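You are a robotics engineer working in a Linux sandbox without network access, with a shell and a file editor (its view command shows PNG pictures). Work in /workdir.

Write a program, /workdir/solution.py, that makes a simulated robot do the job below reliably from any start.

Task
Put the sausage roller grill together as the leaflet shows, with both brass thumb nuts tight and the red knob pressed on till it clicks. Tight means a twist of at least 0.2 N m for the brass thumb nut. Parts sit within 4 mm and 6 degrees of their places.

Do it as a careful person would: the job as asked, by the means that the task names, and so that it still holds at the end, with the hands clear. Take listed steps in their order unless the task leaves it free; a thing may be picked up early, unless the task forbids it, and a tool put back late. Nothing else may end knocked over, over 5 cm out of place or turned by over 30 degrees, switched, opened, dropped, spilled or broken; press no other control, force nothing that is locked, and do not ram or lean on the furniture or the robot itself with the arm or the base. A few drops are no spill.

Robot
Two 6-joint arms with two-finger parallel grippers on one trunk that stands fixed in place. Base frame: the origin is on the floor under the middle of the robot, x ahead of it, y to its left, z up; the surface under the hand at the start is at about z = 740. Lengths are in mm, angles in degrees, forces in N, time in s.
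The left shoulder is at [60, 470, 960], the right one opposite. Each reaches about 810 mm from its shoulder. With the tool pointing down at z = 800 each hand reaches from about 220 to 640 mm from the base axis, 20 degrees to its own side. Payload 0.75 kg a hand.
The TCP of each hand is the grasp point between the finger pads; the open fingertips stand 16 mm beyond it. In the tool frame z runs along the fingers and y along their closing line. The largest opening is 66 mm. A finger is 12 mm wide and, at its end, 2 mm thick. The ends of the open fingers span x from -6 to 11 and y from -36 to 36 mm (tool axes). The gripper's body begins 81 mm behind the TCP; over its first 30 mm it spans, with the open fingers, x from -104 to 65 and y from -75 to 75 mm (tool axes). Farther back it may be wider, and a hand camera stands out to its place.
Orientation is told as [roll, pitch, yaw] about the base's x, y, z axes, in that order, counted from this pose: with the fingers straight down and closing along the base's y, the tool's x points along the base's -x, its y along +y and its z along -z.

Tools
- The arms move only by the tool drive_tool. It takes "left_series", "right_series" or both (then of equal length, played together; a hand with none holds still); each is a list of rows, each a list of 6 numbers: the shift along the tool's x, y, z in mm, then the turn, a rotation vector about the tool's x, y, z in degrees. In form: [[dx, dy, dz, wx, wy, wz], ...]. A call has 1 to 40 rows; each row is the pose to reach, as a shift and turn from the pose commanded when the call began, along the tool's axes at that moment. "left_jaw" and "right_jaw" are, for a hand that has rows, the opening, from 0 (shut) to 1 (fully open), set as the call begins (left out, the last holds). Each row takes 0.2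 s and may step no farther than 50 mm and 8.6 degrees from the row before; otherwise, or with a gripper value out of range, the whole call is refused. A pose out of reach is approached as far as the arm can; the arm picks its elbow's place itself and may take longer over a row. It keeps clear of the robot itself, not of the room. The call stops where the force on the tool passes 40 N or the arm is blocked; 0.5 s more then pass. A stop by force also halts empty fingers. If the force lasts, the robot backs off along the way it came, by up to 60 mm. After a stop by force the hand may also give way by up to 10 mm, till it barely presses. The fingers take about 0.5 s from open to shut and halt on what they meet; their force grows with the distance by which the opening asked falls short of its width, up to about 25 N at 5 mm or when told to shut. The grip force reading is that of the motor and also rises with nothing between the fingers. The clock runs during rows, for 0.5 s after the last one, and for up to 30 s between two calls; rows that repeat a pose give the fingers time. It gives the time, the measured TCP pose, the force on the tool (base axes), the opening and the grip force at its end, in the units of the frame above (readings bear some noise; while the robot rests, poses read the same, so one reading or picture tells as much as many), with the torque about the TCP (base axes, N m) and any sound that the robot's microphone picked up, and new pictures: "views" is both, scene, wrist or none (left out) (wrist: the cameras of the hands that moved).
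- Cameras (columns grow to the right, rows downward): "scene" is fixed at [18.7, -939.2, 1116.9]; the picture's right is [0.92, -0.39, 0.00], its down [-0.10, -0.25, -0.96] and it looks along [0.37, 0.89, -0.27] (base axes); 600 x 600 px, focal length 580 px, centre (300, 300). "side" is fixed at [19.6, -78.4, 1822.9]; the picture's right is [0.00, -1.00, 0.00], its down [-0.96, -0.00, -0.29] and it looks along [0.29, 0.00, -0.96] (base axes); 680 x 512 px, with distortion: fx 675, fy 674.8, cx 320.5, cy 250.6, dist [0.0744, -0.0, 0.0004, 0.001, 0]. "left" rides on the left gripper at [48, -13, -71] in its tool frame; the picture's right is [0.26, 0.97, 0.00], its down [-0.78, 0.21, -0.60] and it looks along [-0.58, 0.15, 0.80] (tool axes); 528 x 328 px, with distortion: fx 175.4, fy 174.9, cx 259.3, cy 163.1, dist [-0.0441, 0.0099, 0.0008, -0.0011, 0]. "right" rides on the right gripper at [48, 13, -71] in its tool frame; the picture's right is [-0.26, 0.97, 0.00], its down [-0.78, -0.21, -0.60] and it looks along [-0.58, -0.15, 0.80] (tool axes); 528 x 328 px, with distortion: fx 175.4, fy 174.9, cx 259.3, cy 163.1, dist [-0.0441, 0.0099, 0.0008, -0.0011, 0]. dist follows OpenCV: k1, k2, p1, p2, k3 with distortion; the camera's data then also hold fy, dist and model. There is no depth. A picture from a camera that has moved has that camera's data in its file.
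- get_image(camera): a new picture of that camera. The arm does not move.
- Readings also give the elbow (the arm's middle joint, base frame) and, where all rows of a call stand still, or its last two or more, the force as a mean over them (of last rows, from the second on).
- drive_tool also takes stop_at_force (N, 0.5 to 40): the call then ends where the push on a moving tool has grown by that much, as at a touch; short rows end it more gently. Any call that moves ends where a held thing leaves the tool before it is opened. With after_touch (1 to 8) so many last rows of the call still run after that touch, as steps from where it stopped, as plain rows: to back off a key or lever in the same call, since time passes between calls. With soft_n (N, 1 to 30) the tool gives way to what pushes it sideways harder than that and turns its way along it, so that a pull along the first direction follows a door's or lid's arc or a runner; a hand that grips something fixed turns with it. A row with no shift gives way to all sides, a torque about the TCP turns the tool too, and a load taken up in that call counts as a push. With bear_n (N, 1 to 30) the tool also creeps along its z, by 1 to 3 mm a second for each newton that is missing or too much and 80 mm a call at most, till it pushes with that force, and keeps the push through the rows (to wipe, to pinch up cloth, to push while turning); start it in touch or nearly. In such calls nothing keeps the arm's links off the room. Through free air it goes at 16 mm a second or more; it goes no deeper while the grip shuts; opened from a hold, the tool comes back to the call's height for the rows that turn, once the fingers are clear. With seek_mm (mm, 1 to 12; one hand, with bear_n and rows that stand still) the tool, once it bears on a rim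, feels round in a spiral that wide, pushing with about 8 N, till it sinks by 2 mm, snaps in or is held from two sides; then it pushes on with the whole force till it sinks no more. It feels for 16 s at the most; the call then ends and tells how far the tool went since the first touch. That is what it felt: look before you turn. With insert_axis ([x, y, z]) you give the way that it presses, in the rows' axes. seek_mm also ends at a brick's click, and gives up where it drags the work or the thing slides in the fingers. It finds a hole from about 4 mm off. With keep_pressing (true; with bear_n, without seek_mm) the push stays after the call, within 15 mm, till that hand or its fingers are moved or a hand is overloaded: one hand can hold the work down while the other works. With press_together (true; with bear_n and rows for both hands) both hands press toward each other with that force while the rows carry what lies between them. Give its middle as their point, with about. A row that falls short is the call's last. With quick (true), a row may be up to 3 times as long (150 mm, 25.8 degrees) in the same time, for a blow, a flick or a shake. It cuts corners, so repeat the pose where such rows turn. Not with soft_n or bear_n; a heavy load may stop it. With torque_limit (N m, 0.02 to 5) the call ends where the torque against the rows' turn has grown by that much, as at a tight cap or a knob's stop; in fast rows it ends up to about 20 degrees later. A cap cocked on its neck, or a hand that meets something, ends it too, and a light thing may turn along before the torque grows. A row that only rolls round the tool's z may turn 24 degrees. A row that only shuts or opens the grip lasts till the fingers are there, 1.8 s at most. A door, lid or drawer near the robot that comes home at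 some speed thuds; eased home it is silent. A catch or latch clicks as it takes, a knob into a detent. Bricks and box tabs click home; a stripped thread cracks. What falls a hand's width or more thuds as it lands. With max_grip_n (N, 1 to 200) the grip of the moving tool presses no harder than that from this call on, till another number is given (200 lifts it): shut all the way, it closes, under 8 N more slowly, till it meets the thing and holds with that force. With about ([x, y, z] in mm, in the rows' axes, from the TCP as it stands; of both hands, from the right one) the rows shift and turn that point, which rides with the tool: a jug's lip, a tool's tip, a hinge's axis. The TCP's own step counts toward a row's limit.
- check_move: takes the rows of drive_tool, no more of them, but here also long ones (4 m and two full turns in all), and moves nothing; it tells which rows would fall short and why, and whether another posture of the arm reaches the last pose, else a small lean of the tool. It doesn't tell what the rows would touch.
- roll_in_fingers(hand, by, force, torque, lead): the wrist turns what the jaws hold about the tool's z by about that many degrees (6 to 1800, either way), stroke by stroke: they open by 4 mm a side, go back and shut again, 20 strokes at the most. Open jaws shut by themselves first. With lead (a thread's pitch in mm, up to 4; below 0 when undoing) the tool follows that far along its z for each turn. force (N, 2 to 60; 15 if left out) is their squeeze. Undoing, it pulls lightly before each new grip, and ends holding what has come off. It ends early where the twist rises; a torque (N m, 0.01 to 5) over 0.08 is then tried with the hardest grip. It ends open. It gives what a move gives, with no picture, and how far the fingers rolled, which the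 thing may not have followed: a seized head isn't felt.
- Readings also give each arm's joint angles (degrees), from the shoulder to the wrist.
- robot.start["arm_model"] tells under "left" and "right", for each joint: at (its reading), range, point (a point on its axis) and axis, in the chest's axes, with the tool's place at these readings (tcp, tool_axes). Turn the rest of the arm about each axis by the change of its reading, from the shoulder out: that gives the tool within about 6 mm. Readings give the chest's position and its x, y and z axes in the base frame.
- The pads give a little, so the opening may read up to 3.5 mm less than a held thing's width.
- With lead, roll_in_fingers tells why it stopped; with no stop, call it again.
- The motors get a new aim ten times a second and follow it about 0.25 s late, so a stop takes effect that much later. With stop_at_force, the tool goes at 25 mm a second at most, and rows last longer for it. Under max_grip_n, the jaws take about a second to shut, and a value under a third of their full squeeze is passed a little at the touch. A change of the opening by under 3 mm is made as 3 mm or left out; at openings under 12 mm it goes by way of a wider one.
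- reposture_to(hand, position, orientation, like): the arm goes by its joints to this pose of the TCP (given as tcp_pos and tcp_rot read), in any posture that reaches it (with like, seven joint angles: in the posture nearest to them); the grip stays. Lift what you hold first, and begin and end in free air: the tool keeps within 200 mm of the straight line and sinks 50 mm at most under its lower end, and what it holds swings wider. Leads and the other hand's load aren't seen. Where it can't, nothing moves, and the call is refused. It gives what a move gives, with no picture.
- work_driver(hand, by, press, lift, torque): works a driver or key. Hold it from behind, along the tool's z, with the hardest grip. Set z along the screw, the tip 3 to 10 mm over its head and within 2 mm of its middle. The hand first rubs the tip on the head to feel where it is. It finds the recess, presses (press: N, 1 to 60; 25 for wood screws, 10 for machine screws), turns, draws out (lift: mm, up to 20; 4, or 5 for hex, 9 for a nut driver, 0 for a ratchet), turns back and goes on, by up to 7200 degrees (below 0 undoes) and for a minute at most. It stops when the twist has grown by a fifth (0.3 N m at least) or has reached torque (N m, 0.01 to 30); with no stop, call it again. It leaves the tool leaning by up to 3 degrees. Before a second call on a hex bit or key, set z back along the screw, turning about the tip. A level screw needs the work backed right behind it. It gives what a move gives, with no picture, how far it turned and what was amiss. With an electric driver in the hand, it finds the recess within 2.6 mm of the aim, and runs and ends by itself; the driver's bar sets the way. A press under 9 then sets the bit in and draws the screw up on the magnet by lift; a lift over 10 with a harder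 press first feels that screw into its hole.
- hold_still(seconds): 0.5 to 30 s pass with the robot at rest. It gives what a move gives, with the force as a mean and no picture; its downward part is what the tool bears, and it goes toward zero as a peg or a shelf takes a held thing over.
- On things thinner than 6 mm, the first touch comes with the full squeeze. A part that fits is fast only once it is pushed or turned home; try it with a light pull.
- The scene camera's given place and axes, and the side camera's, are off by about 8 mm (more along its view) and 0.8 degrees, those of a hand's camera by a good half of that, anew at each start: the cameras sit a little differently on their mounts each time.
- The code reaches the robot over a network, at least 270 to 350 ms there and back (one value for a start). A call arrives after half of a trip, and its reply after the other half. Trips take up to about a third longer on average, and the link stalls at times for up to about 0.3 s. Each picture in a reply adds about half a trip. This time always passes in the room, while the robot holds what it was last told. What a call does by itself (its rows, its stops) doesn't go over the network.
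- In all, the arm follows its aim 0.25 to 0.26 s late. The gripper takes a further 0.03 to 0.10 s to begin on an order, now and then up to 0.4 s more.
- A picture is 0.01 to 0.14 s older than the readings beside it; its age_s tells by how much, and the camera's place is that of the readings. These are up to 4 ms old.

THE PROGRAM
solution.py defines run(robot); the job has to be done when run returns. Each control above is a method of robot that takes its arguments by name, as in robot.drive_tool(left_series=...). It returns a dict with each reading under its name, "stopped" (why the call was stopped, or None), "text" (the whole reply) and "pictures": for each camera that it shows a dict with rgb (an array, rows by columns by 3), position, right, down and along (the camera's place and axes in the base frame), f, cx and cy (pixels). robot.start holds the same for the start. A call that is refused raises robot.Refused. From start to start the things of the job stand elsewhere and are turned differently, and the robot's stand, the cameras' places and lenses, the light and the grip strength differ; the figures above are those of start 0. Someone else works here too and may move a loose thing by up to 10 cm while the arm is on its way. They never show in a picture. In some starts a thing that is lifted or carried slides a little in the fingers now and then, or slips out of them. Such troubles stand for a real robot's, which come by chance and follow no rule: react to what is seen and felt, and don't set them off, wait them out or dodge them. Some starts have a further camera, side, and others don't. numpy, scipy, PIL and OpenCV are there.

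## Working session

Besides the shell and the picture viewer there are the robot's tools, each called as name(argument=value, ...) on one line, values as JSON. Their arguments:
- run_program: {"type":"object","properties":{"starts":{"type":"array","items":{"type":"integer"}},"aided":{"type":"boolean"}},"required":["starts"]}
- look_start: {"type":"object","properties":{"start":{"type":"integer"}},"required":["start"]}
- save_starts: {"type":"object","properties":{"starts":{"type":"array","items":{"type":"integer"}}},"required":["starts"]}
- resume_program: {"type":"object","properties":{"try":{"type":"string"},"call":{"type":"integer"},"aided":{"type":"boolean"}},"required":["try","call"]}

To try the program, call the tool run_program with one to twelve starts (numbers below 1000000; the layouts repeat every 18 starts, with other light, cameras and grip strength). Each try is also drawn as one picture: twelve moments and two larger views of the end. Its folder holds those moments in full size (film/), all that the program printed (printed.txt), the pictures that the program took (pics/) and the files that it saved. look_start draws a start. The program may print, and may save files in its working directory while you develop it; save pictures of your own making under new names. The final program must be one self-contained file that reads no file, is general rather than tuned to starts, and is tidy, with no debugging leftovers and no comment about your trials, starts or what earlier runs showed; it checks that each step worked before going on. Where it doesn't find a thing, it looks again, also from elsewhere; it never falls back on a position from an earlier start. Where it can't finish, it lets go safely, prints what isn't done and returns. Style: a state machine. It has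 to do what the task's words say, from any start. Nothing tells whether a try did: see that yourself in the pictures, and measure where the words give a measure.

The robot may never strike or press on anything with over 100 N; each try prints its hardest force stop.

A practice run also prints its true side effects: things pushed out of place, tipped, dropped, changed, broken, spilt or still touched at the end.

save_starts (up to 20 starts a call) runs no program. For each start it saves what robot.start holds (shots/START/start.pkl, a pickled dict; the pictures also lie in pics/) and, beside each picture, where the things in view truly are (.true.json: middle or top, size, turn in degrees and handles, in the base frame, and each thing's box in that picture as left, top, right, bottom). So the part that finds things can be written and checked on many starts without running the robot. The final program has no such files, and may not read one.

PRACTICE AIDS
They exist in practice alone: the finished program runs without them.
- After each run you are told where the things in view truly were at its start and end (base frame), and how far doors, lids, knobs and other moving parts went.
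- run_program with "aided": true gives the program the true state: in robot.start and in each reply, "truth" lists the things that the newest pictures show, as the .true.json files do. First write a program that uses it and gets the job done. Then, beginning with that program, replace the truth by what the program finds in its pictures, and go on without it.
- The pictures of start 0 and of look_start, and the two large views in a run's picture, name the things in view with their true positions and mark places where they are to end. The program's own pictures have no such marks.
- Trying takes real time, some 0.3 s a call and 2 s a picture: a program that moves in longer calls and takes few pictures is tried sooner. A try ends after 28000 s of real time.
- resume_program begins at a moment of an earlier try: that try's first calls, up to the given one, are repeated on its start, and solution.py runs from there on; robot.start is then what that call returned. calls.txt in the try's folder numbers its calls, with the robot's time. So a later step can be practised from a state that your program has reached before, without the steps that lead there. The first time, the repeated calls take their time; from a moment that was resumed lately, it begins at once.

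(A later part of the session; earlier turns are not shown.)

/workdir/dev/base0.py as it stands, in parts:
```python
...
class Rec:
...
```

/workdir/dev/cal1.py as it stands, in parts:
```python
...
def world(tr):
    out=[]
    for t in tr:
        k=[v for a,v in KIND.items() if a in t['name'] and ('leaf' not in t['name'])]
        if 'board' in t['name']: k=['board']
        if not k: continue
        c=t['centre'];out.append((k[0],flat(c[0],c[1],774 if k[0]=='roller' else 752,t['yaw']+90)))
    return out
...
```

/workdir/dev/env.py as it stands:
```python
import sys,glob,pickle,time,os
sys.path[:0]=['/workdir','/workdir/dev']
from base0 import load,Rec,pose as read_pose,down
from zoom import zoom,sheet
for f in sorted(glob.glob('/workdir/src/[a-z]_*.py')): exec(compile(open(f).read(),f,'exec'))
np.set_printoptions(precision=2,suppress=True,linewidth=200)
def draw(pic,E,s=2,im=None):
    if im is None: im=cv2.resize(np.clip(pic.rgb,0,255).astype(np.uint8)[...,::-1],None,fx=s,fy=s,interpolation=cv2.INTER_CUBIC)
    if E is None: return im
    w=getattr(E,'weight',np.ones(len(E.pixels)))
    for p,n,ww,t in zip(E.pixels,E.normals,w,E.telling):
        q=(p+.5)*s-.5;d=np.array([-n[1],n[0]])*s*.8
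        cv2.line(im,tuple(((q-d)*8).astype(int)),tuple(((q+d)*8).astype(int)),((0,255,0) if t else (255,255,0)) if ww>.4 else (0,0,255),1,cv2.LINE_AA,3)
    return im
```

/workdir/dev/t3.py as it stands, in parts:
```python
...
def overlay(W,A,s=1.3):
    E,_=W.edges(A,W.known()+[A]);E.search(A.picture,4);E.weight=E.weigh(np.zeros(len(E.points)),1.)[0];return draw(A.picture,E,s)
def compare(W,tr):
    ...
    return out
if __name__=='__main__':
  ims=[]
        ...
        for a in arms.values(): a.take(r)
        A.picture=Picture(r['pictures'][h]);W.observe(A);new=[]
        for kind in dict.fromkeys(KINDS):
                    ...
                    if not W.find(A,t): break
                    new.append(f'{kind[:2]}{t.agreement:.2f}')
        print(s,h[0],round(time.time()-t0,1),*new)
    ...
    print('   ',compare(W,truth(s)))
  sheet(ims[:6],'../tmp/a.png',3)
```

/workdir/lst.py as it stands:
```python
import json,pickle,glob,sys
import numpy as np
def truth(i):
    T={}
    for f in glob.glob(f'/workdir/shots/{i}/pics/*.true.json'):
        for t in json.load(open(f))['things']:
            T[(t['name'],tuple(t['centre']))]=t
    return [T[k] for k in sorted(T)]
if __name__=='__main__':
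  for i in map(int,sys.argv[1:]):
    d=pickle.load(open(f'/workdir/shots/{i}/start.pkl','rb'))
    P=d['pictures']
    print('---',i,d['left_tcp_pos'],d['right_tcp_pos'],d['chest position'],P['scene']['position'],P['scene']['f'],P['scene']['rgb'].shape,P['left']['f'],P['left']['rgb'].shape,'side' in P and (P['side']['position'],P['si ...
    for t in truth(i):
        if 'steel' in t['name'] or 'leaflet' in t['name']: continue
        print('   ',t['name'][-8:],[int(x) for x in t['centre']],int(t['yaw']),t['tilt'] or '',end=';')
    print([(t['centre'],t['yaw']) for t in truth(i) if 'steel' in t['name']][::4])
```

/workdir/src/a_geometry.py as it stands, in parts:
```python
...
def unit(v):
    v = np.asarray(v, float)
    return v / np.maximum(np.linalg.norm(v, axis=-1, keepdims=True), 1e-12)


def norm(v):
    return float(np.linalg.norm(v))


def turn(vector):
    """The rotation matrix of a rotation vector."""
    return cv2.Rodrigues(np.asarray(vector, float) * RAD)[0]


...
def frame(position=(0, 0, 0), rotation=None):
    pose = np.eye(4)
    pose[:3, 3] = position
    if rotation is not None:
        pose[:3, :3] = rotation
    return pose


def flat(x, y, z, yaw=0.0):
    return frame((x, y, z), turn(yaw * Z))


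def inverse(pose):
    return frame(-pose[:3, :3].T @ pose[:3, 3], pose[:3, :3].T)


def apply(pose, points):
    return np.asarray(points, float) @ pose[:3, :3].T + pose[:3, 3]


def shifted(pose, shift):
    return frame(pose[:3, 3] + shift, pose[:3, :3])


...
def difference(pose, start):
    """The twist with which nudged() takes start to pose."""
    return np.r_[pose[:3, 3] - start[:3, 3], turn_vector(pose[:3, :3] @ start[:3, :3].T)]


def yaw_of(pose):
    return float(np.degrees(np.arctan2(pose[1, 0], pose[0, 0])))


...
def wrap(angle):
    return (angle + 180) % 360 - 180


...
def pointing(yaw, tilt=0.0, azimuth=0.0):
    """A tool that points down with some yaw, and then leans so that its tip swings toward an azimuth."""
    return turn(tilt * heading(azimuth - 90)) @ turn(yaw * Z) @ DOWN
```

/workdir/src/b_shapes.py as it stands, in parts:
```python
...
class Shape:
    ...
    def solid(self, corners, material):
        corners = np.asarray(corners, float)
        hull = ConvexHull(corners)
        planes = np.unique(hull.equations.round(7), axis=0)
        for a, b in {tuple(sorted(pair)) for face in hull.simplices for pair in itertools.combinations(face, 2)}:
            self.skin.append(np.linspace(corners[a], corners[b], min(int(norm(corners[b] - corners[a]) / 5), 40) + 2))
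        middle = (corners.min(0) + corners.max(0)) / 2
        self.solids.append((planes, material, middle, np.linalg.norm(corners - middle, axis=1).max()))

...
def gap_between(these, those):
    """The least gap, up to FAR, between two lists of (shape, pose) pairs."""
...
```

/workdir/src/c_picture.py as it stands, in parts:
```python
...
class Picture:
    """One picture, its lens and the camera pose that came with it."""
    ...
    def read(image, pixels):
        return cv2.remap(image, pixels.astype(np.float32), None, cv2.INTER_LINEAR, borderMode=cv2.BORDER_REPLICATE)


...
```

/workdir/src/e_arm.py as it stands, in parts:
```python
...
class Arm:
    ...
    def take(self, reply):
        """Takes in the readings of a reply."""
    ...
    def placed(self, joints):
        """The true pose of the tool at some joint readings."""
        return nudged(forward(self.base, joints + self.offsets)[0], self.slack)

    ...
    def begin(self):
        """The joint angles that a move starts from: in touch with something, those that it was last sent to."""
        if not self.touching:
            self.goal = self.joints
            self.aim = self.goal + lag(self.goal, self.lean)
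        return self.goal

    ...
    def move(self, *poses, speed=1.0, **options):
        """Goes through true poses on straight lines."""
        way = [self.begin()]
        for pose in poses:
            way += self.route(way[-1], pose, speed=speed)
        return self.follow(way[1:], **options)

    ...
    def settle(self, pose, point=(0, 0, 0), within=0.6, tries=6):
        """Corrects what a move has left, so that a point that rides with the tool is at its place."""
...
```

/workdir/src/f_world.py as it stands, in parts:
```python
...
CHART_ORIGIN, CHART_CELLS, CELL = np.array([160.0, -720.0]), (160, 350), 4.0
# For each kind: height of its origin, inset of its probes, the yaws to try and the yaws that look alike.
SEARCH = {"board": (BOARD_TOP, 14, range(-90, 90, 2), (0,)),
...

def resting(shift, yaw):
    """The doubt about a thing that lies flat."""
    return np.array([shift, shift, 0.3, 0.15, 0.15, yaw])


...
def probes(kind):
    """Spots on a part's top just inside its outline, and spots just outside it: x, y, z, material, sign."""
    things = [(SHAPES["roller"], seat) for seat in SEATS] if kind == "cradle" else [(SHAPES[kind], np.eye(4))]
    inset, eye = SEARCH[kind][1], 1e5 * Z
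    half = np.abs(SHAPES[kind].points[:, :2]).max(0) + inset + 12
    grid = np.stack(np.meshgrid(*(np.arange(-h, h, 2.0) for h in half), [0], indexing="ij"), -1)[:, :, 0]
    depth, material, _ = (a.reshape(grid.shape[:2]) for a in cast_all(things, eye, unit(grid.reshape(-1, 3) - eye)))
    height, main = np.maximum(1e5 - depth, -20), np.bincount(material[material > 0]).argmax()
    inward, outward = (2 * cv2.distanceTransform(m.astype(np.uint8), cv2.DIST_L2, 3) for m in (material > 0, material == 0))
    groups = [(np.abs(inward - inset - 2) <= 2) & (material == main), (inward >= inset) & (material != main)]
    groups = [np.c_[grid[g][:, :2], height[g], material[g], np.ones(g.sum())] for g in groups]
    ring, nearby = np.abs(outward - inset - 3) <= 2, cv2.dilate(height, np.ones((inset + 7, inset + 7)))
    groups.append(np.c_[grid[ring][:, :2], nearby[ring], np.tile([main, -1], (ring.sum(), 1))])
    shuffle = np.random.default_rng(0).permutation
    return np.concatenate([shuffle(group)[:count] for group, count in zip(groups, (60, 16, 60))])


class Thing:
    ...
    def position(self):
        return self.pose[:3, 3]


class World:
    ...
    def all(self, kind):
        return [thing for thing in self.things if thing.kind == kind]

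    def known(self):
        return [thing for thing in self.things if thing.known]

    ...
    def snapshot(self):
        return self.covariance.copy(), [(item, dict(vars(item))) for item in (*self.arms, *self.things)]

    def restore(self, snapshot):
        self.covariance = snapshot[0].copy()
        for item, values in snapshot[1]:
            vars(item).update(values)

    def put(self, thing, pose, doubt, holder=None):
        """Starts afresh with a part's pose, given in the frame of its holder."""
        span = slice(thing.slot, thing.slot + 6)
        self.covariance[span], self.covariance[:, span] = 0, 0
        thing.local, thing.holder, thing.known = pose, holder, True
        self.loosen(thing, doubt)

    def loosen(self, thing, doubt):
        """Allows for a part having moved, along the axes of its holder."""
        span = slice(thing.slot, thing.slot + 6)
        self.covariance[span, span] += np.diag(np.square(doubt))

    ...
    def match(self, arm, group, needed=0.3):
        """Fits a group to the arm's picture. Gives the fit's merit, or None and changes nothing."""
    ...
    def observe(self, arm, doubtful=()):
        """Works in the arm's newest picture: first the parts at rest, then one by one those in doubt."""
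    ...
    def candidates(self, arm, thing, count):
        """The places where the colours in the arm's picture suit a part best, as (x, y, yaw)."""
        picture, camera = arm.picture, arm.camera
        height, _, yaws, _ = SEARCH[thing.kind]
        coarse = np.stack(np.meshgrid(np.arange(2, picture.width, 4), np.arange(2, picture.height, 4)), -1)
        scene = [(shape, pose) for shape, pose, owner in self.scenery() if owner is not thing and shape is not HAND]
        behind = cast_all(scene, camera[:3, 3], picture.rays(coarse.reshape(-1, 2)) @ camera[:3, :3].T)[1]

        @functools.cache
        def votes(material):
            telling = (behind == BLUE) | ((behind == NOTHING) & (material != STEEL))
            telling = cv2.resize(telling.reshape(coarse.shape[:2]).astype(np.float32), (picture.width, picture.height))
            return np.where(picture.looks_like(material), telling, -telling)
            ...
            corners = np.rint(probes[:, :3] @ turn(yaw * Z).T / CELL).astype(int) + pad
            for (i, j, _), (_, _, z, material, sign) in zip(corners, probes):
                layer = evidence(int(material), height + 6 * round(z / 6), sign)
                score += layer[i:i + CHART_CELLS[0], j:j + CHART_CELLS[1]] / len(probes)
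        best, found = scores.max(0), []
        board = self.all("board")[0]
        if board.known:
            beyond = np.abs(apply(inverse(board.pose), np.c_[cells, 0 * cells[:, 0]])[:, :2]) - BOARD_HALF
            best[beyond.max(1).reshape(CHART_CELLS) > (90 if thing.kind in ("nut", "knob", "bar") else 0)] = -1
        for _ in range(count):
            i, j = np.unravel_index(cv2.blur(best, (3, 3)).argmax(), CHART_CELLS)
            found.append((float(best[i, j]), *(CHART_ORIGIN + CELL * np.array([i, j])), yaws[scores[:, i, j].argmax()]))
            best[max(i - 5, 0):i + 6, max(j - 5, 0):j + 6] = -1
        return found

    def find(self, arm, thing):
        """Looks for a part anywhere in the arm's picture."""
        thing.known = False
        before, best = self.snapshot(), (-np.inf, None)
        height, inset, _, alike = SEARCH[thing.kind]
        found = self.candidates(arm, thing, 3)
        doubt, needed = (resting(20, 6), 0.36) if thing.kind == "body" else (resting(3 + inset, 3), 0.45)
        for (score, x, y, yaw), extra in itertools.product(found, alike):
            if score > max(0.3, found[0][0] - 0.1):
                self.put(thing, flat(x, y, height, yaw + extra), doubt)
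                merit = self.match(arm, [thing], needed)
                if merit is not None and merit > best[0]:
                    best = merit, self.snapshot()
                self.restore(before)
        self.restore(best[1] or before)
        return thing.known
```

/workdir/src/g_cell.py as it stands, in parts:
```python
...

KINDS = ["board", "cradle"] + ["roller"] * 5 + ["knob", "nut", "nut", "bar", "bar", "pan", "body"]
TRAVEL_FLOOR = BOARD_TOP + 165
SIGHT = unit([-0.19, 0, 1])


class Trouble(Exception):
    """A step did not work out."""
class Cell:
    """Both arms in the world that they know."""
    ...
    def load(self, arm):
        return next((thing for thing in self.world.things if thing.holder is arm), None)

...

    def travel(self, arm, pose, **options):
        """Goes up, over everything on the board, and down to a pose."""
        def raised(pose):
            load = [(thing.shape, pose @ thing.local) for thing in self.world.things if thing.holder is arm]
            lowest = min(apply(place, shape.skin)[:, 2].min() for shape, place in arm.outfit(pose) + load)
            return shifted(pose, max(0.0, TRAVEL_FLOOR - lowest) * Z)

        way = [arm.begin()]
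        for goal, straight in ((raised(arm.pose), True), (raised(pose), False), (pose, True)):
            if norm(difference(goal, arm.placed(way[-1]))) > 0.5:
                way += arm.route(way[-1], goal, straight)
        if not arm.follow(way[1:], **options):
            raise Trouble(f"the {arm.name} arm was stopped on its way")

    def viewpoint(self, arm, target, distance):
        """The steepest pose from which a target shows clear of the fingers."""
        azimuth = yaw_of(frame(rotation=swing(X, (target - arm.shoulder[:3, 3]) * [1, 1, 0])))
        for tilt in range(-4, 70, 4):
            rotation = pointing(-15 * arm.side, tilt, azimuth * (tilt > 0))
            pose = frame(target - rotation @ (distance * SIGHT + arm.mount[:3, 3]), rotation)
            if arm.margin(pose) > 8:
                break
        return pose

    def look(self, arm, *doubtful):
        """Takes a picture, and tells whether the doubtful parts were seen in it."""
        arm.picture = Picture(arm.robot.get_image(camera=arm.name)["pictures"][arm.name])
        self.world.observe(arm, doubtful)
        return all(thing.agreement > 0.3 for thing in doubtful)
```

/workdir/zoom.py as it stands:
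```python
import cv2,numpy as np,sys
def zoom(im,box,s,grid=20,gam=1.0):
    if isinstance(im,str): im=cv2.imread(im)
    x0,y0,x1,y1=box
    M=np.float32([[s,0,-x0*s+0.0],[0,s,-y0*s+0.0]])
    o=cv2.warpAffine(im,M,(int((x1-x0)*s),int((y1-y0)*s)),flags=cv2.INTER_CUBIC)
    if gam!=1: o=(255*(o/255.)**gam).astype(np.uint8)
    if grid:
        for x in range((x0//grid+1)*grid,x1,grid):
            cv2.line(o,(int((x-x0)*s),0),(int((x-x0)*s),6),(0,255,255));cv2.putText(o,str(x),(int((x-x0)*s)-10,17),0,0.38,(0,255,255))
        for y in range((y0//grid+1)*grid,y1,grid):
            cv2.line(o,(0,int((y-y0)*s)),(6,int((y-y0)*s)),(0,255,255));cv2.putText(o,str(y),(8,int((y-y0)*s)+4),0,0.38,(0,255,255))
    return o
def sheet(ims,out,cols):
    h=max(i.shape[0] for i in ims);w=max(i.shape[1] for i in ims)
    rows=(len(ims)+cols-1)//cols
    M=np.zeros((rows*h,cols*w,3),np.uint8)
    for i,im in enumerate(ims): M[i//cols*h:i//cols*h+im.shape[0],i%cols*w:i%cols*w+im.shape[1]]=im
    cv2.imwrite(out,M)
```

```bash
cd /workdir/dev && cat > t6.py <<'EOF'
from t3 import *
import env
def views(path):
    L=load(path)
    class R: start=L[0][2]
    C=Cell(R)
    for n,k,r in L[1:]:
        if n=='get_image':
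            A=C.left if k['camera']=='left' else C.right;A.picture=Picture(r['pictures'][A.name]);yield C,A
        else:
            for a in C.arms: a.take(r)
if __name__=='__main__':
  ims=[]
  for s in map(int,sys.argv[1:]):
    for i,(C,A) in enumerate(views(f'../runs/012_start{s}/log.pkl')):
        W=C.world;t0=time.time();W.observe(A);new=[]
        for kind in (['board'] if i==0 else [] if i==1 else ['cradle'] if i==2 else ['knob','nut','bar','pan']+['body']*(i in(6,9))):
            for t in W.all(kind):
                if not t.known:
                    if not W.find(A,t): break
                    new.append(f'{kind[:2]}{t.agreement:.2f}')
                    if kind=='cradle':
                        for r,seat in zip(W.all('roller'),SEATS): W.put(r,seat,[.5,2,.3,.3,.3,.5],t)
        print(s,i,A.name[0],round(time.time()-t0,1),C.board.position[:2],*new,'|',*[f'{t.kind[:2]}{t.agreement:.2f}/{t.seen:.0f}' for t in W.known() if t.seen>4 and t.agreement<.42])
        ims.append(overlay(W,A,.75))
    print('   ',compare(W,truth(s)))
  sheet(ims[:10],'../tmp/a.png',4)
EOF
export OMP_NUM_THREADS=1 OPENBLAS_NUM_THREADS=1; python3 t6.py 3 0 4 11 16
```

```text
3 0 r 0.3 [463.21 -53.47] bo0.69 |
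3 1 l 0.0 [459.23 -56.04] |
3 2 l 0.3 [459.24 -62.39] cr0.63 |
3 3 r 0.9 [456.26 -60.13] ba0.77 ba0.76 pa0.80 | cr0.07/37 ro0.04/8 ro0.07/7
3 4 r 0.2 [456.17 -60.71] kn0.81 nu0.77 nu0.76 |
3 5 r 0.0 [455.86 -60.64] |
3 6 r 1.4 [456.28 -60.69] bo0.60 |
3 7 r 0.1 [456.12 -60.42] |
3 8 l 0.1 [456.33 -60.25] | ro0.23/19
3 9 l 0.1 [456.41 -60.24] |
    
0 0 r 0.3 [402.2  -55.17] bo0.76 |
0 1 l 0.0 [405.55 -56.  ] |
0 2 l 0.3 [408.58 -58.25] cr0.62 |
0 3 r 0.8 [407.1  -57.18] kn0.79 ba0.76 ba0.76 pa0.79 |
0 4 r 0.2 [407.4  -58.17] nu0.74 nu0.71 |
0 5 r 0.0 [407.24 -58.26] |
0 6 r 1.5 [407.41 -58.37] bo0.68 |
0 7 r 0.1 [407.7  -58.25] |
0 8 l 0.1 [408.16 -58.36] | ro0.34/23
0 9 l 0.1 [408.22 -58.33] |
    
4 0 r 0.3 [449.34 -83.05] bo0.70 |
4 1 l 0.0 [451.63 -95.02] |
4 2 l 0.3 [ 450.08 -111.67] cr0.56 |
4 3 r 0.9 [ 446.45 -111.55] kn0.77 nu0.79 nu0.77 ba0.74 ba0.77 pa0.78 | cr0.12/33 ro0.13/10
4 4 r 0.0 [ 446.21 -111.89] |
4 5 r 0.0 [ 445.6  -111.58] |
4 6 r 1.5 [ 445.76 -111.78] bo0.58 |
4 7 r 0.1 [ 445.92 -111.56] | ro0.40/43
4 8 l 0.1 [ 446.29 -111.52] | ro0.31/22 nu0.26/26 nu0.26/26
4 9 l 0.1 [ 446.5  -111.66] | kn0.37/16 bo0.41/276
    
11 0 r 0.3 [464.28 -87.88] bo0.74 |
11 1 l 0.0 [462.78 -80.55] |
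11 2 l 0.3 [460.09 -77.35] cr0.63 |
11 3 r 0.9 [459.22 -66.31] ba0.79 ba0.75 pa0.77 |
11 4 r 0.2 [458.47 -65.97] kn0.81 nu0.79 nu0.79 |
11 5 r 0.0 [458.35 -66.04] |
11 6 r 4.1 [458.46 -65.99] bo0.65 |
11 7 r 0.1 [458.56 -65.73] |
11 8 l 0.1 [458.82 -64.88] | ro0.38/29
11 9 l 0.1 [458.85 -64.8 ] |
    
16 0 r 0.4 [ 506.94 -134.09] bo0.66 |
16 1 l 0.0 [ 513.82 -142.78] |
16 2 l 0.3 [ 514.  -153.7] cr0.61 |
16 3 r 0.9 [ 508.25 -155.61] ba0.74 ba0.75 pa0.82 | cr0.08/32 ro0.00/6
16 4 r 0.2 [ 508.46 -156.94] kn0.81 nu0.77 nu0.77 |
16 5 r 0.0 [ 508.1  -156.85] |
16 6 r 1.5 [ 507.86 -157.43] bo0.62 |
16 7 r 0.1 [ 507.79 -157.52] |
16 8 l 0.1 [ 508.09 -158.04] |
16 9 l 0.1 [ 507.92 -158.03] |
    
```

View /workdir/tmp/a.png

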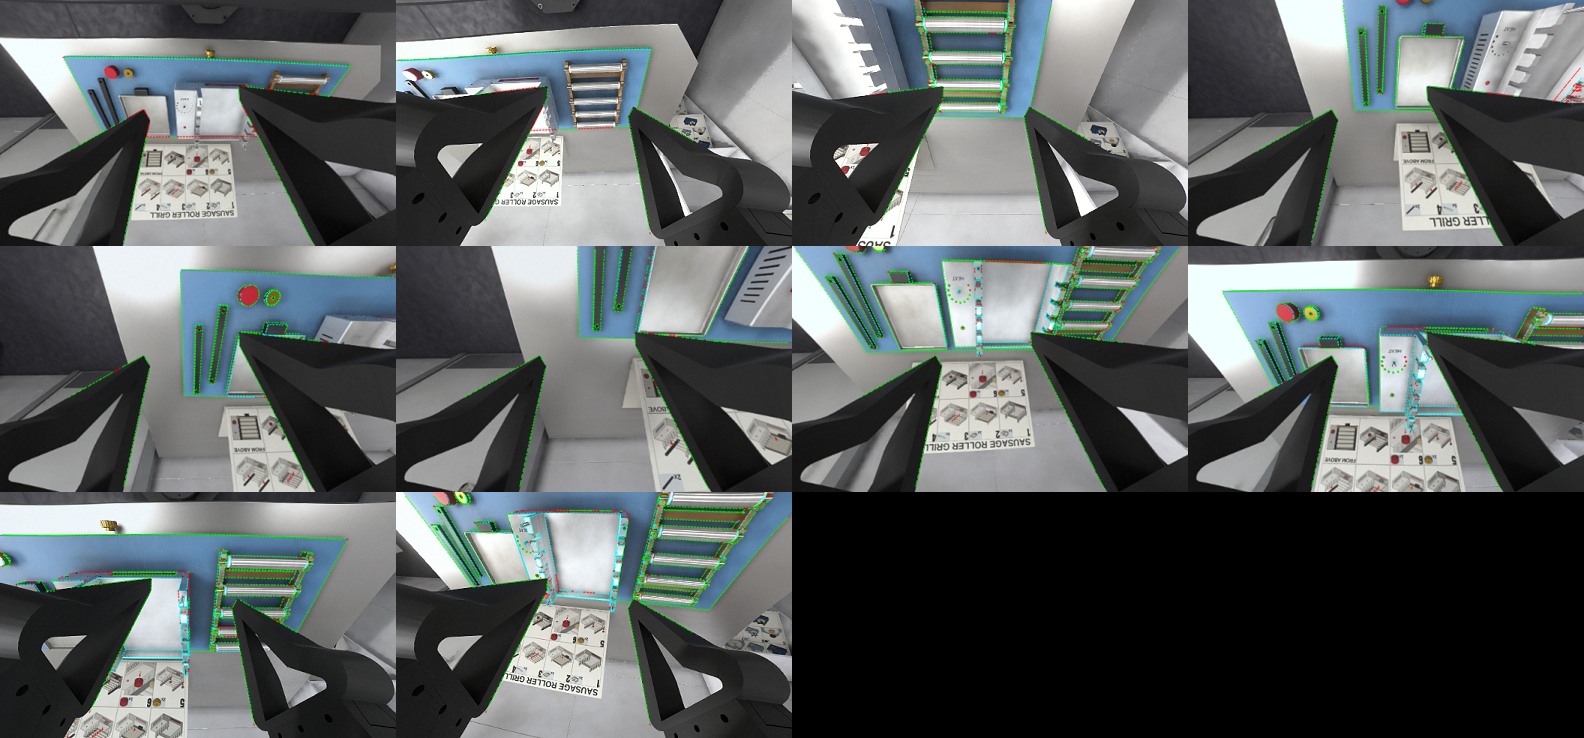

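```bash
cd /workdir && python3 - <<'EOF'
p='src/f_world.py';s=open(p).read()
a=s.index('# For each kind: height');b=s.index('def resting(')
s=s[:a]+'''# For each kind: the inset of its probes and the yaws to try them at.
SEARCH = {"board": (14, range(-90, 90, 2)), "body": (6, range(-90, 90, 6)), "pan": (4, range(-180, 180, 4)),
          "cradle": (4, range(-90, 90, 3)), "roller": (3, range(-90, 90, 4)), "bar": (3, range(-90, 90, 3)),
          "nut": (3, (0,)), "knob": (3, (0,))}
# The ways of lying, as yaw and roll, that the probes cannot tell apart.
ALIKE = {"body": [(yaw, 0) for yaw in range(0, 360, 15)], "bar": [(0, 0), (0, 90)],
         "nut": [(0, 0), (0, 180), *itertools.product(range(0, 360, 30), (56, 90))],
         "knob": [(0, 0), *itertools.product(range(0, 180, 30), (90,))]}


'''+s[b:]
s=s.replace("inset, eye = SEARCH[kind][1], 1e5 * Z","inset, eye = SEARCH[kind][0], 1e5 * Z")
s=s.replace("        height, _, yaws, _ = SEARCH[thing.kind]\n","        height, yaws = BOARD_TOP + ROLLER_RADIUS * (thing.kind == \"roller\"), SEARCH[thing.kind][1]\n")
s=s.replace('''(90 if thing.kind in ("nut", "knob", "bar") else 0)''','''(0 if thing.kind in ("body", "cradle") else 120)''')
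a=s.index('    def find(self')
s=s[:a]+'''    def lying(self, kind, x, y, rotation):
        """The pose of a part that lies on the board or the table with its middle over a spot."""
        shape, board = SHAPES[kind], self.all("board")[0]
        if kind in ("board", "body", "pan", "cradle"):
            return frame((x, y, BOARD_TOP), rotation)
        on_board = (np.abs(apply(inverse(board.pose), (x, y, 0))[:2]) < BOARD_HALF).all()
        middle = rotation @ (shape.low + shape.high) / 2
        height = (BOARD_TOP if on_board else TABLE_TOP) - (shape.skin @ rotation[2]).min()
        return frame((x - middle[0], y - middle[1], height), rotation)

    def choose(self, arm, thing, guesses, needed):
        """Tries several (pose, doubt) pairs for a part, and keeps the one that fits the arm's picture best."""
        thing.known = False
        before, best = self.snapshot(), (-np.inf, None)
        others = [(other.shape, other.pose) for other in self.known() if other.kind != "board"]
        for pose, doubt in guesses:
            self.put(thing, pose, doubt)
            merit = self.match(arm, [thing], needed)
            if merit is not None and merit > best[0] and gap_between([(thing.shape, thing.pose)], others) > -2.5:
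                best = merit, self.snapshot()
            self.restore(before)
        self.restore(best[1] or before)
        return thing.known

    def guesses(self, kind, x, y, yaw):
        for extra, roll in ALIKE.get(kind, [(0, 0)]):
            doubt = resting(20, 6) if kind == "body" else resting(3 + SEARCH[kind][0], 3)
            if kind in ("nut", "knob") and roll % 180:
                doubt[2:] = 1, 3, 3, 12
            yield self.lying(kind, x, y, turn((yaw + extra) * Z) @ turn(roll * X)), doubt

    def find(self, arm, thing):
        """Looks for a part anywhere in the arm's picture."""
        thing.known = False
        found = self.candidates(arm, thing, 3)
        spots = [spot for score, *spot in found if score > max(0.3, found[0][0] - 0.1)]
        return self.choose(arm, thing, [guess for spot in spots for guess in self.guesses(thing.kind, *spot)], 0.47)
'''
open(p,'w').write(s)
EOF
cd dev; sed -i "s/new.append(f'{kind\[:2\]}{t.agreement:.2f}')/new.append(f'{kind[:2]}{t.agreement:.2f}'+(f'@{t.position.round()}t{angle_between(t.pose[:3,2],Z):.0f}' if kind in('nut','knob','bar') and t.pose[2,2]<.99 else ''))/" t6.py
export OMP_NUM_THREADS=1 OPENBLAS_NUM_THREADS=1; python3 t6.py 3 0 4 11 16 | grep -v '\] |'
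```

```text
3 0 r 0.3 [463.21 -53.47] bo0.69 |
3 2 l 0.3 [459.24 -62.39] cr0.63 |
3 3 r 2.2 [456.26 -60.13] ba0.77 ba0.76 pa0.80 | cr0.07/37 ro0.04/8 ro0.07/7
3 4 r 1.0 [456.17 -60.71] kn0.81 nu0.77 nu0.76 |
3 6 r 1.5 [456.28 -60.69] bo0.60 |
    
0 0 r 0.3 [402.2  -55.17] bo0.76 |
0 2 l 0.3 [408.58 -58.25] cr0.62 |
0 3 r 2.0 [407.1  -57.18] kn0.79 ba0.76 ba0.76 pa0.79 |
0 4 r 1.3 [407.4  -58.17] nu0.74 nu0.71 |
0 6 r 1.6 [407.41 -58.37] bo0.68 |
    
4 0 r 0.3 [449.34 -83.05] bo0.70 |
4 2 l 0.3 [ 450.08 -111.67] cr0.56 |
4 3 r 2.4 [ 446.45 -111.55] kn0.77 nu0.79 nu0.77 ba0.74 ba0.77 pa0.78 | cr0.12/33 ro0.13/10
4 6 r 1.5 [ 445.76 -111.78] bo0.58 |
    
11 0 r 0.3 [464.28 -87.88] bo0.74 |
11 2 l 0.3 [460.09 -77.35] cr0.63 |
11 3 r 2.1 [459.22 -66.31] ba0.79 ba0.75 pa0.77 |
11 4 r 1.4 [458.47 -65.97] kn0.81 nu0.79 nu0.79 |
11 6 r 4.0 [458.46 -65.99] bo0.65 |
    
16 0 r 0.3 [ 506.94 -134.09] bo0.66 |
16 2 l 0.3 [ 514.  -153.7] cr0.61 |
16 3 r 2.2 [ 508.25 -155.61] ba0.74 ba0.75 pa0.82 | cr0.08/32 ro0.00/6
16 4 r 1.0 [ 508.46 -156.94] kn0.81 nu0.77 nu0.77 |
16 6 r 1.5 [ 507.86 -157.43] bo0.62 |
    
```

```bash
cd /workdir && python3 - <<'EOF'
p='src/b_shapes.py';s=open(p).read()
s=s.replace('''        self.solids.append((planes, material''','''        self.skin.append(corners.mean(0)[None])
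        self.solids.append((planes, material''')
open(p,'w').write(s)
EOF
cd dev; export OMP_NUM_THREADS=1 OPENBLAS_NUM_THREADS=1; python3 t6.py 3 16 | cut -c1-150
```

```text
3 0 r 0.3 [463.21 -53.47] bo0.69 |
3 1 l 0.0 [459.23 -56.04] |
3 2 l 0.3 [459.24 -62.39] cr0.63 |
3 3 r 2.1 [456.26 -60.13] ba0.77 ba0.76 pa0.80 | cr0.07/37 ro0.04/8 ro0.07/7
3 4 r 1.0 [456.05 -60.29] kn0.81 nu0.77 |
3 5 r 1.1 [455.74 -60.19] |
3 6 r 2.4 [456.16 -60.25] bo0.60 |
3 7 r 0.5 [455.68 -60.32] nu0.72@[290. -80. 753.]t90 |
3 8 l 0.1 [455.9  -60.12] | ro0.23/19
3 9 l 0.1 [455.97 -60.11] |
     nut:8.3,0.8,0
16 0 r 0.3 [ 506.94 -134.09] bo0.66 |
16 1 l 0.0 [ 513.82 -142.78] |
16 2 l 0.3 [ 514.  -153.7] cr0.61 |
16 3 r 2.0 [ 508.25 -155.61] ba0.74 ba0.75 pa0.82 | cr0.08/32 ro0.00/6
16 4 r 0.9 [ 508.49 -156.86] kn0.81 nu0.77 |
16 5 r 1.1 [ 508.11 -156.77] |
16 6 r 2.4 [ 507.83 -157.36] bo0.62 |
16 7 r 0.5 [ 507.34 -157.79] nu0.67@[ 345. -165.  747.]t56 |
16 8 l 0.1 [ 507.68 -158.29] |
16 9 l 0.1 [ 507.55 -158.3 ] |
     nut:6.7,0.8,0
```

```bash
cd /workdir && python3 - <<'EOF'
p='src/f_world.py';s=open(p).read()
s=s.replace('''        spots = [spot for score, *spot in found if score > max(0.3, found[0][0] - 0.1)]
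        return self.choose(arm, thing, [guess for spot in spots for guess in self.guesses(thing.kind, *spot)], 0.47)
''','''        least, needed = (0.3, 0.47) if thing.kind in ("board", "body", "cradle") else (0.45, 0.56)
        spots = [spot for score, *spot in found if score > max(least, found[0][0] - 0.15)]
        return self.choose(arm, thing, [guess for spot in spots for guess in self.guesses(thing.kind, *spot)], needed)
''')
open(p,'w').write(s)
p='src/g_cell.py';s=open(p).read()
s=s.replace('''KINDS = ["board", "cradle"] + ["roller"] * 5 + ["knob", "nut", "nut", "bar", "bar", "pan", "body"]''','''KINDS = ["board", "body", "cradle", "pan", "bar", "bar", "knob", "nut", "nut"] + ["roller"] * 5''')
s=s.replace('''SIGHT = unit([-0.19, 0, 1])
''','''SIGHT = unit([-0.19, 0, 1])
VIEW_SPOTS = [(-20, 0), (-20, 280), (-50, -330), (-140, -110), (90, -380), (-140, 140), (-150, -440), (100, -140), (100, 140),
              (-150, 420), (30, -530), (100, 420)]
''')
s=s.replace('''        way = [arm.begin()]
        for goal''','''        if norm((arm.partner.pose - pose)[:2, 3]) < 380:
            self.park(arm.partner)
        way = [arm.begin()]
        for goal''')
s=s.replace('''    def viewpoint(self''','''    def park(self, arm):
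        pose = frame((330, 420 * arm.side, 1040), pointing(-15 * arm.side))
        if norm((arm.pose - pose)[:3, 3]) > 40:
            self.travel(arm, pose, alone=True)

    def viewpoint(self''')
s=s.replace("def travel(self, arm, pose, **options):","def travel(self, arm, pose, alone=False, **options):")
s=s.replace("if norm((arm.partner.pose - pose)[:2, 3]) < 380:","if not alone and norm((arm.partner.pose - pose)[:2, 3]) < 340:")
s+='''
    def view(self, target, distance, *doubtful):
        """Looks at a place from above with the hand that is nearer and empty."""
        arm = min(self.arms, key=lambda arm: (self.load(arm) is not None, norm(arm.shoulder[:3, 3] - target) + 30 * arm.side))
        self.travel(arm, self.viewpoint(arm, target, distance), jaw=OPEN)
        self.look(arm, *doubtful)
        return arm

    def find_board(self):
        for x, y, tilt in itertools.product((260, 330), (140, 260, 20), (6, 14)):
            self.travel(self.right, frame((x, -y, 1100), pointing(15, tilt)), jaw=OPEN)
            self.look(self.right)
            if self.world.find(self.right, self.board):
                self.travel(self.left, frame((x, 360 - y, 1100), pointing(-15, tilt)), jaw=OPEN)
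                self.look(self.left)
                return
        raise Trouble("the board was not found")

    def locate(self, thing):
        """Looks for a part all over the board, beginning where it was last."""
        spots = [apply(self.board.pose, (x, y, 0)) for x, y in VIEW_SPOTS]
        if thing.local[:3, 3].any():
            last = np.r_[thing.position[:2], BOARD_TOP]
            spots = [last] + sorted(spots, key=lambda spot: norm(spot - last))
        thing.known, thing.local, thing.holder = False, thing.pose, None
        if any(arm.picture and norm(difference(arm.reading, arm.seen_from)) < 1 and self.world.find(arm, thing) for arm in self.arms):
            return
        for distance, spot in itertools.product((370, 260), spots):
            if self.world.find(self.view(spot, distance), thing):
                return
        raise Trouble(f"the {thing.kind} was not found")

    def survey(self):
        self.find_board()
        for thing in (self.body, self.cradle):
            self.locate(thing)
            if not self.world.find(self.view(thing.position + 20 * Z, 360), thing):
                raise Trouble(f"the {thing.kind} was not made out")
        for roller, seat in zip(self.world.all("roller"), SEATS):
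            self.world.put(roller, seat, (0.5, 2, 0.3, 0.3, 0.3, 0.5), self.cradle)
        for thing in self.world.things:
            if not thing.known:
                self.locate(thing)
'''
open(p,'w').write(s)
EOF
cat > solution.py <<'EOF'
import sys;sys.path.insert(0,'/workdir/dev')
from env import *
def run(robot):
    robot=Rec(robot)
    C=Cell(robot);L,R=C.arms;W=C.world;B=C.body
    C.survey();print('survey',R.reply['t'])
    def show(tag):
        W.loosen(B,resting(10,5));C.look(R,B)
        g=inverse(B.pose)@R.pose
        print(tag,'body',B.position[:2].round(1),round(yaw_of(B.pose),1),'ag %.2f'%B.agreement,'tcp in body',g[:3,3].round(1),round(wrap(yaw_of(g)-180),1),'F',R.force,'w',R.opening,R.reply['stopped'] or '')
    grip=frame((-49.5,WALLS[0],100),pointing(0))
    C.travel(R,B.pose@grip@frame(-50*Z),jaw=40);C.look(R)
    R.move(B.pose@grip);R.settle(B.pose@grip,within=1.5);show('at')
    R.grip(0);show('shut')
    T0=B.pose.copy();R.begin();R.touching=True
    for tag,d in [('y-20',(0,-20,0,0)),('x+25',(25,-20,0,0)),('x-25',(-25,-20,0,0)),('back',(0,0,0,0)),('r+15',(0,0,0,15)),('r-15',(0,0,0,-15)),('r0',(0,0,0,0)),('up15',(0,0,15,0)),('up35',(0,0,35,0))]:
        R.move(T0@flat(*d)@grip,speed=.3);show(tag)
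    R.move(T0@grip,speed=.3);R.grip(40);R.touching=False;R.move(shifted(R.pose,80*Z))
EOF
```

```text
(no output)
```

run_program(starts=[6])

```text
start 6: the program ran to its end; ended at 86 s after 48 calls; force stops 1, the hardest at 40 N; side effects: none; picture: runs/013_start6/film.png
truly, at the start (base frame, mm): roller grill body middle [468.0, -72.0, 818.0], turned -90.0 degrees; grease pan middle [498.0, -295.0, 762.0], turned -90.0 degrees; steel roller middle [345.0, 215.0, 774.0], turned -90.0 degrees; steel roller middle [403.0, 215.0, 774.0], turned -90.0 degrees; steel roller middle [461.0, 215.0, 774.0], turned -90.0 degrees; steel roller middle [519.0, 215.0, 774.0], turned -90.0 degrees; steel roller middle [577.0, 215.0, 774.0], turned -90.0 degrees; black keeper bar middle [500.0, -412.0, 757.0], turned -90.0 degrees; black keeper bar middle [500.0, -462.0, 757.0], turned -90.0 degrees; brass thumb nut middle [322.0, -138.0, 760.0], turned -174.0 degrees; brass thumb nut middle [341.0, -343.0, 760.0], turned -19.0 degrees; red heat knob middle [345.0, -438.0, 763.0], turned 130.0 degrees; blue prep board middle [460.0, -60.0, 746.0], turned -90.0 degrees; roller cradle middle [460.0, 215.0, 764.0], turned -90.0 degrees
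truly, at the end (base frame, mm): roller grill body middle [456.0, -78.0, 818.0], turned -89.0 degrees; grease pan middle [498.0, -295.0, 762.0], turned -90.0 degrees; steel roller middle [345.0, 215.0, 774.0], turned -90.0 degrees; steel roller middle [403.0, 215.0, 774.0], turned -90.0 degrees; steel roller middle [461.0, 215.0, 774.0], turned -90.0 degrees; steel roller middle [519.0, 215.0, 774.0], turned -90.0 degrees; steel roller middle [577.0, 215.0, 774.0], turned -90.0 degrees; black keeper bar middle [500.0, -412.0, 757.0], turned -90.0 degrees; black keeper bar middle [500.0, -462.0, 757.0], turned -90.0 degrees; brass thumb nut middle [322.0, -138.0, 760.0], turned -174.0 degrees; brass thumb nut middle [341.0, -343.0, 760.0], turned -20.0 degrees; red heat knob middle [345.0, -438.0, 763.0], turned 130.0 degrees; blue prep board middle [460.0, -60.0, 746.0], turned -90.0 degrees; roller cradle middle [460.0, 215.0, 764.0], turned -90.0 degrees; roller grill leaflet middle [766.0, 19.0, 873.0], turned -93.0 degrees
survey 45.4
at body [460.7 -68.2] -0.1 ag 0.64 tcp in body [-49.  -53.1  99. ] 0.2 F [-5.8 -5.8  2.1] w 39.9 
shut body [460.9 -67.9] -0.2 ag 0.68 tcp in body [-48.2 -52.5  99.9] 0.1 F [-7.39 -6.99  0.5 ] w 12.0 
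y-20 body [457.  -72.4] 0.6 ag 0.66 tcp in body [-48.7 -52.8 100.1] 0.0 F [16.4 21.4 -7.3] w 12.0 
x+25 body [456.4 -73.3] 0.8 ag 0.68 tcp in body [-47.9 -52.4  99.9] 0.3 F [-25.8 -13.6   8.1] w 12.0 
x-25 body [443.8 -83.1] 0.6 ag 0.61 tcp in body [-49.1 -52.7 100.5] -0.5 F [19.3 17.7 -6.9] w 12.0 
back body [444.7 -82.2] 0.5 ag 0.67 tcp in body [-43.6 -51.9  97.1] -0.2 F [-2.2 -2.   2.4] w 12.3 stopped in row 4 (right hand): the force on the tool passed its limit at 40 N (the readings are from after the stop); the commanded pose is now the measured one
r+15 body [455.2 -78.3] 4.4 ag 0.69 tcp in body [-42.4 -51.8  97.3] 7.7 F [-21.8 -16.4  -1.5] w 13.5 
r-15 body [453.8 -76.3] 4.1 ag 0.61 tcp in body [-39.8 -53.5  97.7] -17.0 F [ 9.6 -3.4 -6. ] w 15.3 
r0 body [454.2 -76.3] 3.8 ag 0.61 tcp in body [-38.3 -52.6  97.8] -3.6 F [  7.5   3.1 -10.7] w 12.3 
up15 body [450.1 -74.6] 1.9 ag 0.65 tcp in body [-38.4 -52.3 101.4] -1.0 F [  2.   -0.7 -24.3] w 12.0 
up35 body [448.7 -73.5] 1.3 ag 0.65 tcp in body [-38.7 -52.2 110.6] -0.8 F [  9.6   8.2 -21.9] w 12.3
```

```bash
cd /workdir && cat > solution.py <<'EOF'
import sys;sys.path.insert(0,'/workdir/dev')
from env import *
def run(robot):
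    robot=Rec(robot)
    C=Cell(robot);L,R=C.arms;W=C.world;B=C.body
    C.survey();print('survey',R.reply['t'])
    def show(tag):
        W.loosen(B,resting(10,5));C.look(R,B)
        print(tag,'body',B.position[:2].round(0),round(yaw_of(B.pose),1),'lag',(R.placed(R.goal)-R.pose)[:3,3].round(0),'F',R.force.round(),'w',R.opening,'STOP'*bool(R.reply['stopped']))
    def push(tag,p,way,dist,yaw):
        g=B.pose@frame(p,pointing(yaw));way=B.pose[:3,:3]@np.array(way,float)
        C.travel(R,shifted(g,-14*way),jaw=0);R.move(shifted(g,-3*way),speed=.3);show(tag+' free')
        R.touching=True
        for d in dist:
            R.move(shifted(g,d*way),speed=.3);show(f'  {d}')
        R.move(shifted(R.pose,-10*way));R.touching=False
    push('+y',(0,WALLS[0]-8,80),(0,1,0),(15,30,45,60),0)
    push('-y',(0,WALLS[0]+8,70),(0,-1,0),(15,30,45,60,75),0)
    push('+x',(-102,0,35),(1,0,0),(15,30,45),90)
    push('-x',(102,0,60),(-1,0,0),(15,30,45,60),90)
EOF
```

```text
(no output)
```

run_program(starts=[6])

```text
start 6: the program crashed; ended at 96 s after 57 calls; force stops 4, the hardest at 42 N; side effects: none; picture: runs/014_start6/film.png
truly, at the start (base frame, mm): roller grill body middle [468.0, -72.0, 818.0], turned -90.0 degrees; grease pan middle [498.0, -295.0, 762.0], turned -90.0 degrees; steel roller middle [345.0, 215.0, 774.0], turned -90.0 degrees; steel roller middle [403.0, 215.0, 774.0], turned -90.0 degrees; steel roller middle [461.0, 215.0, 774.0], turned -90.0 degrees; steel roller middle [519.0, 215.0, 774.0], turned -90.0 degrees; steel roller middle [577.0, 215.0, 774.0], turned -90.0 degrees; black keeper bar middle [500.0, -412.0, 757.0], turned -90.0 degrees; black keeper bar middle [500.0, -462.0, 757.0], turned -90.0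 degrees; brass thumb nut middle [322.0, -138.0, 760.0], turned -174.0 degrees; brass thumb nut middle [341.0, -343.0, 760.0], turned -19.0 degrees; red heat knob middle [345.0, -438.0, 763.0], turned 130.0 degrees; blue prep board middle [460.0, -60.0, 746.0], turned -90.0 degrees; roller cradle middle [460.0, 215.0, 764.0], turned -90.0 degrees
truly, at the end (base frame, mm): roller grill body middle [492.0, -66.0, 818.0], turned -87.0 degrees; grease pan middle [500.0, -294.0, 762.0], turned -90.0 degrees; steel roller middle [347.0, 216.0, 774.0], turned -90.0 degrees; steel roller middle [405.0, 216.0, 774.0], turned -90.0 degrees; steel roller middle [463.0, 216.0, 774.0], turned -90.0 degrees; steel roller middle [521.0, 216.0, 774.0], turned -90.0 degrees; steel roller middle [579.0, 216.0, 774.0], turned -90.0 degrees; black keeper bar middle [502.0, -411.0, 757.0], turned -90.0 degrees; black keeper bar middle [502.0, -461.0, 757.0], turned -90.0 degrees; brass thumb nut middle [324.0, -137.0, 760.0], turned -174.0 degrees; brass thumb nut middle [343.0, -342.0, 760.0], turned -20.0 degrees; red heat knob middle [347.0, -437.0, 763.0], turned 130.0 degrees; blue prep board middle [462.0, -59.0, 746.0], turned -90.0 degrees; roller grill leaflet middle [766.0, 19.0, 873.0], turned -93.0 degrees; roller cradle middle [462.0, 216.0, 764.0], turned -90.0 degrees
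survey 44.2
+y free body [459. -66.] -0.5 lag [-4. 14. -0.] F [-17. -18.   8.] w 0.0 
  15 body [462. -65.] -0.6 lag [0. 0. 0.] F [5. 4. 0.] w 0.0 STOP
  30 body [464. -59.] 1.1 lag [-23.  34. -12.] F [-19. -28.   9.] w 0.0 
  45 body [469. -49.] 3.3 lag [-30.  39. -13.] F [-18. -28.   6.] w 0.0 
  60 body [473. -41.] 5.2 lag [-36.  44. -13.] F [-16. -29.   8.] w 0.0 
-y free body [474. -41.] 5.2 lag [  6. -17.  -7.] F [17. 22.  1.] w 0.0 
  15 body [474. -41.] 5.2 lag [ 16. -32. -10.] F [ 8. 17.  3.] w 0.0 
  30 body [473. -43.] 5.1 lag [ 23. -43. -11.] F [16. 31.  2.] w 0.0 
  45 body [472. -50.] 5.1 lag [ 28. -51. -13.] F [15. 30.  2.] w 0.0 
  60 body [470. -57.] 5.1 lag [ 31. -58. -14.] F [10. 30.  4.] w 0.0 
  75 body [470. -67.] 5.4 lag [0. 0. 0.] F [0. 0. 0.] w 0.0 STOP
+x free body [471. -67.] 5.8 lag [ 9. -0.  2.] F [-14. -13.   8.] w 0.0 
  15 body [471. -67.] 5.5 lag [0. 0. 0.] F [4. 7. 0.] w 0.0 STOP
  30 body [476. -64.] 3.9 lag [ 33. -15.  -7.] F [-28. -20.  11.] w 0.0 
  45 body [481. -62.] 1.9 lag [0. 0. 0.] F [ 0. -0. -3.] w 0.0 STOP
Traceback (most recent call last):
  File "solution.py", line 20, in run
    push('-x',(102,0,60),(-1,0,0),(15,30,45,60),90)
    ~~~~^^^^^^^^^^^^^^^^^^^^^^^^^^^^^^^^^^^^^^^^^^^
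  File "solution.py", line 12, in push
    C.travel(R,shifted(g,-14*way),jaw=0);R.move(shifted(g,-3*way),speed=.3);show(tag+' free')
    ~~~~~~~~^^^^^^^^^^^^^^^^^^^^^^^^^^^^
  File "/workdir/src/g_cell.py", line 47, in travel
    raise Trouble(f"the {arm.name} arm was stopped on its way")
env.Trouble: the right arm was stopped on its way
```

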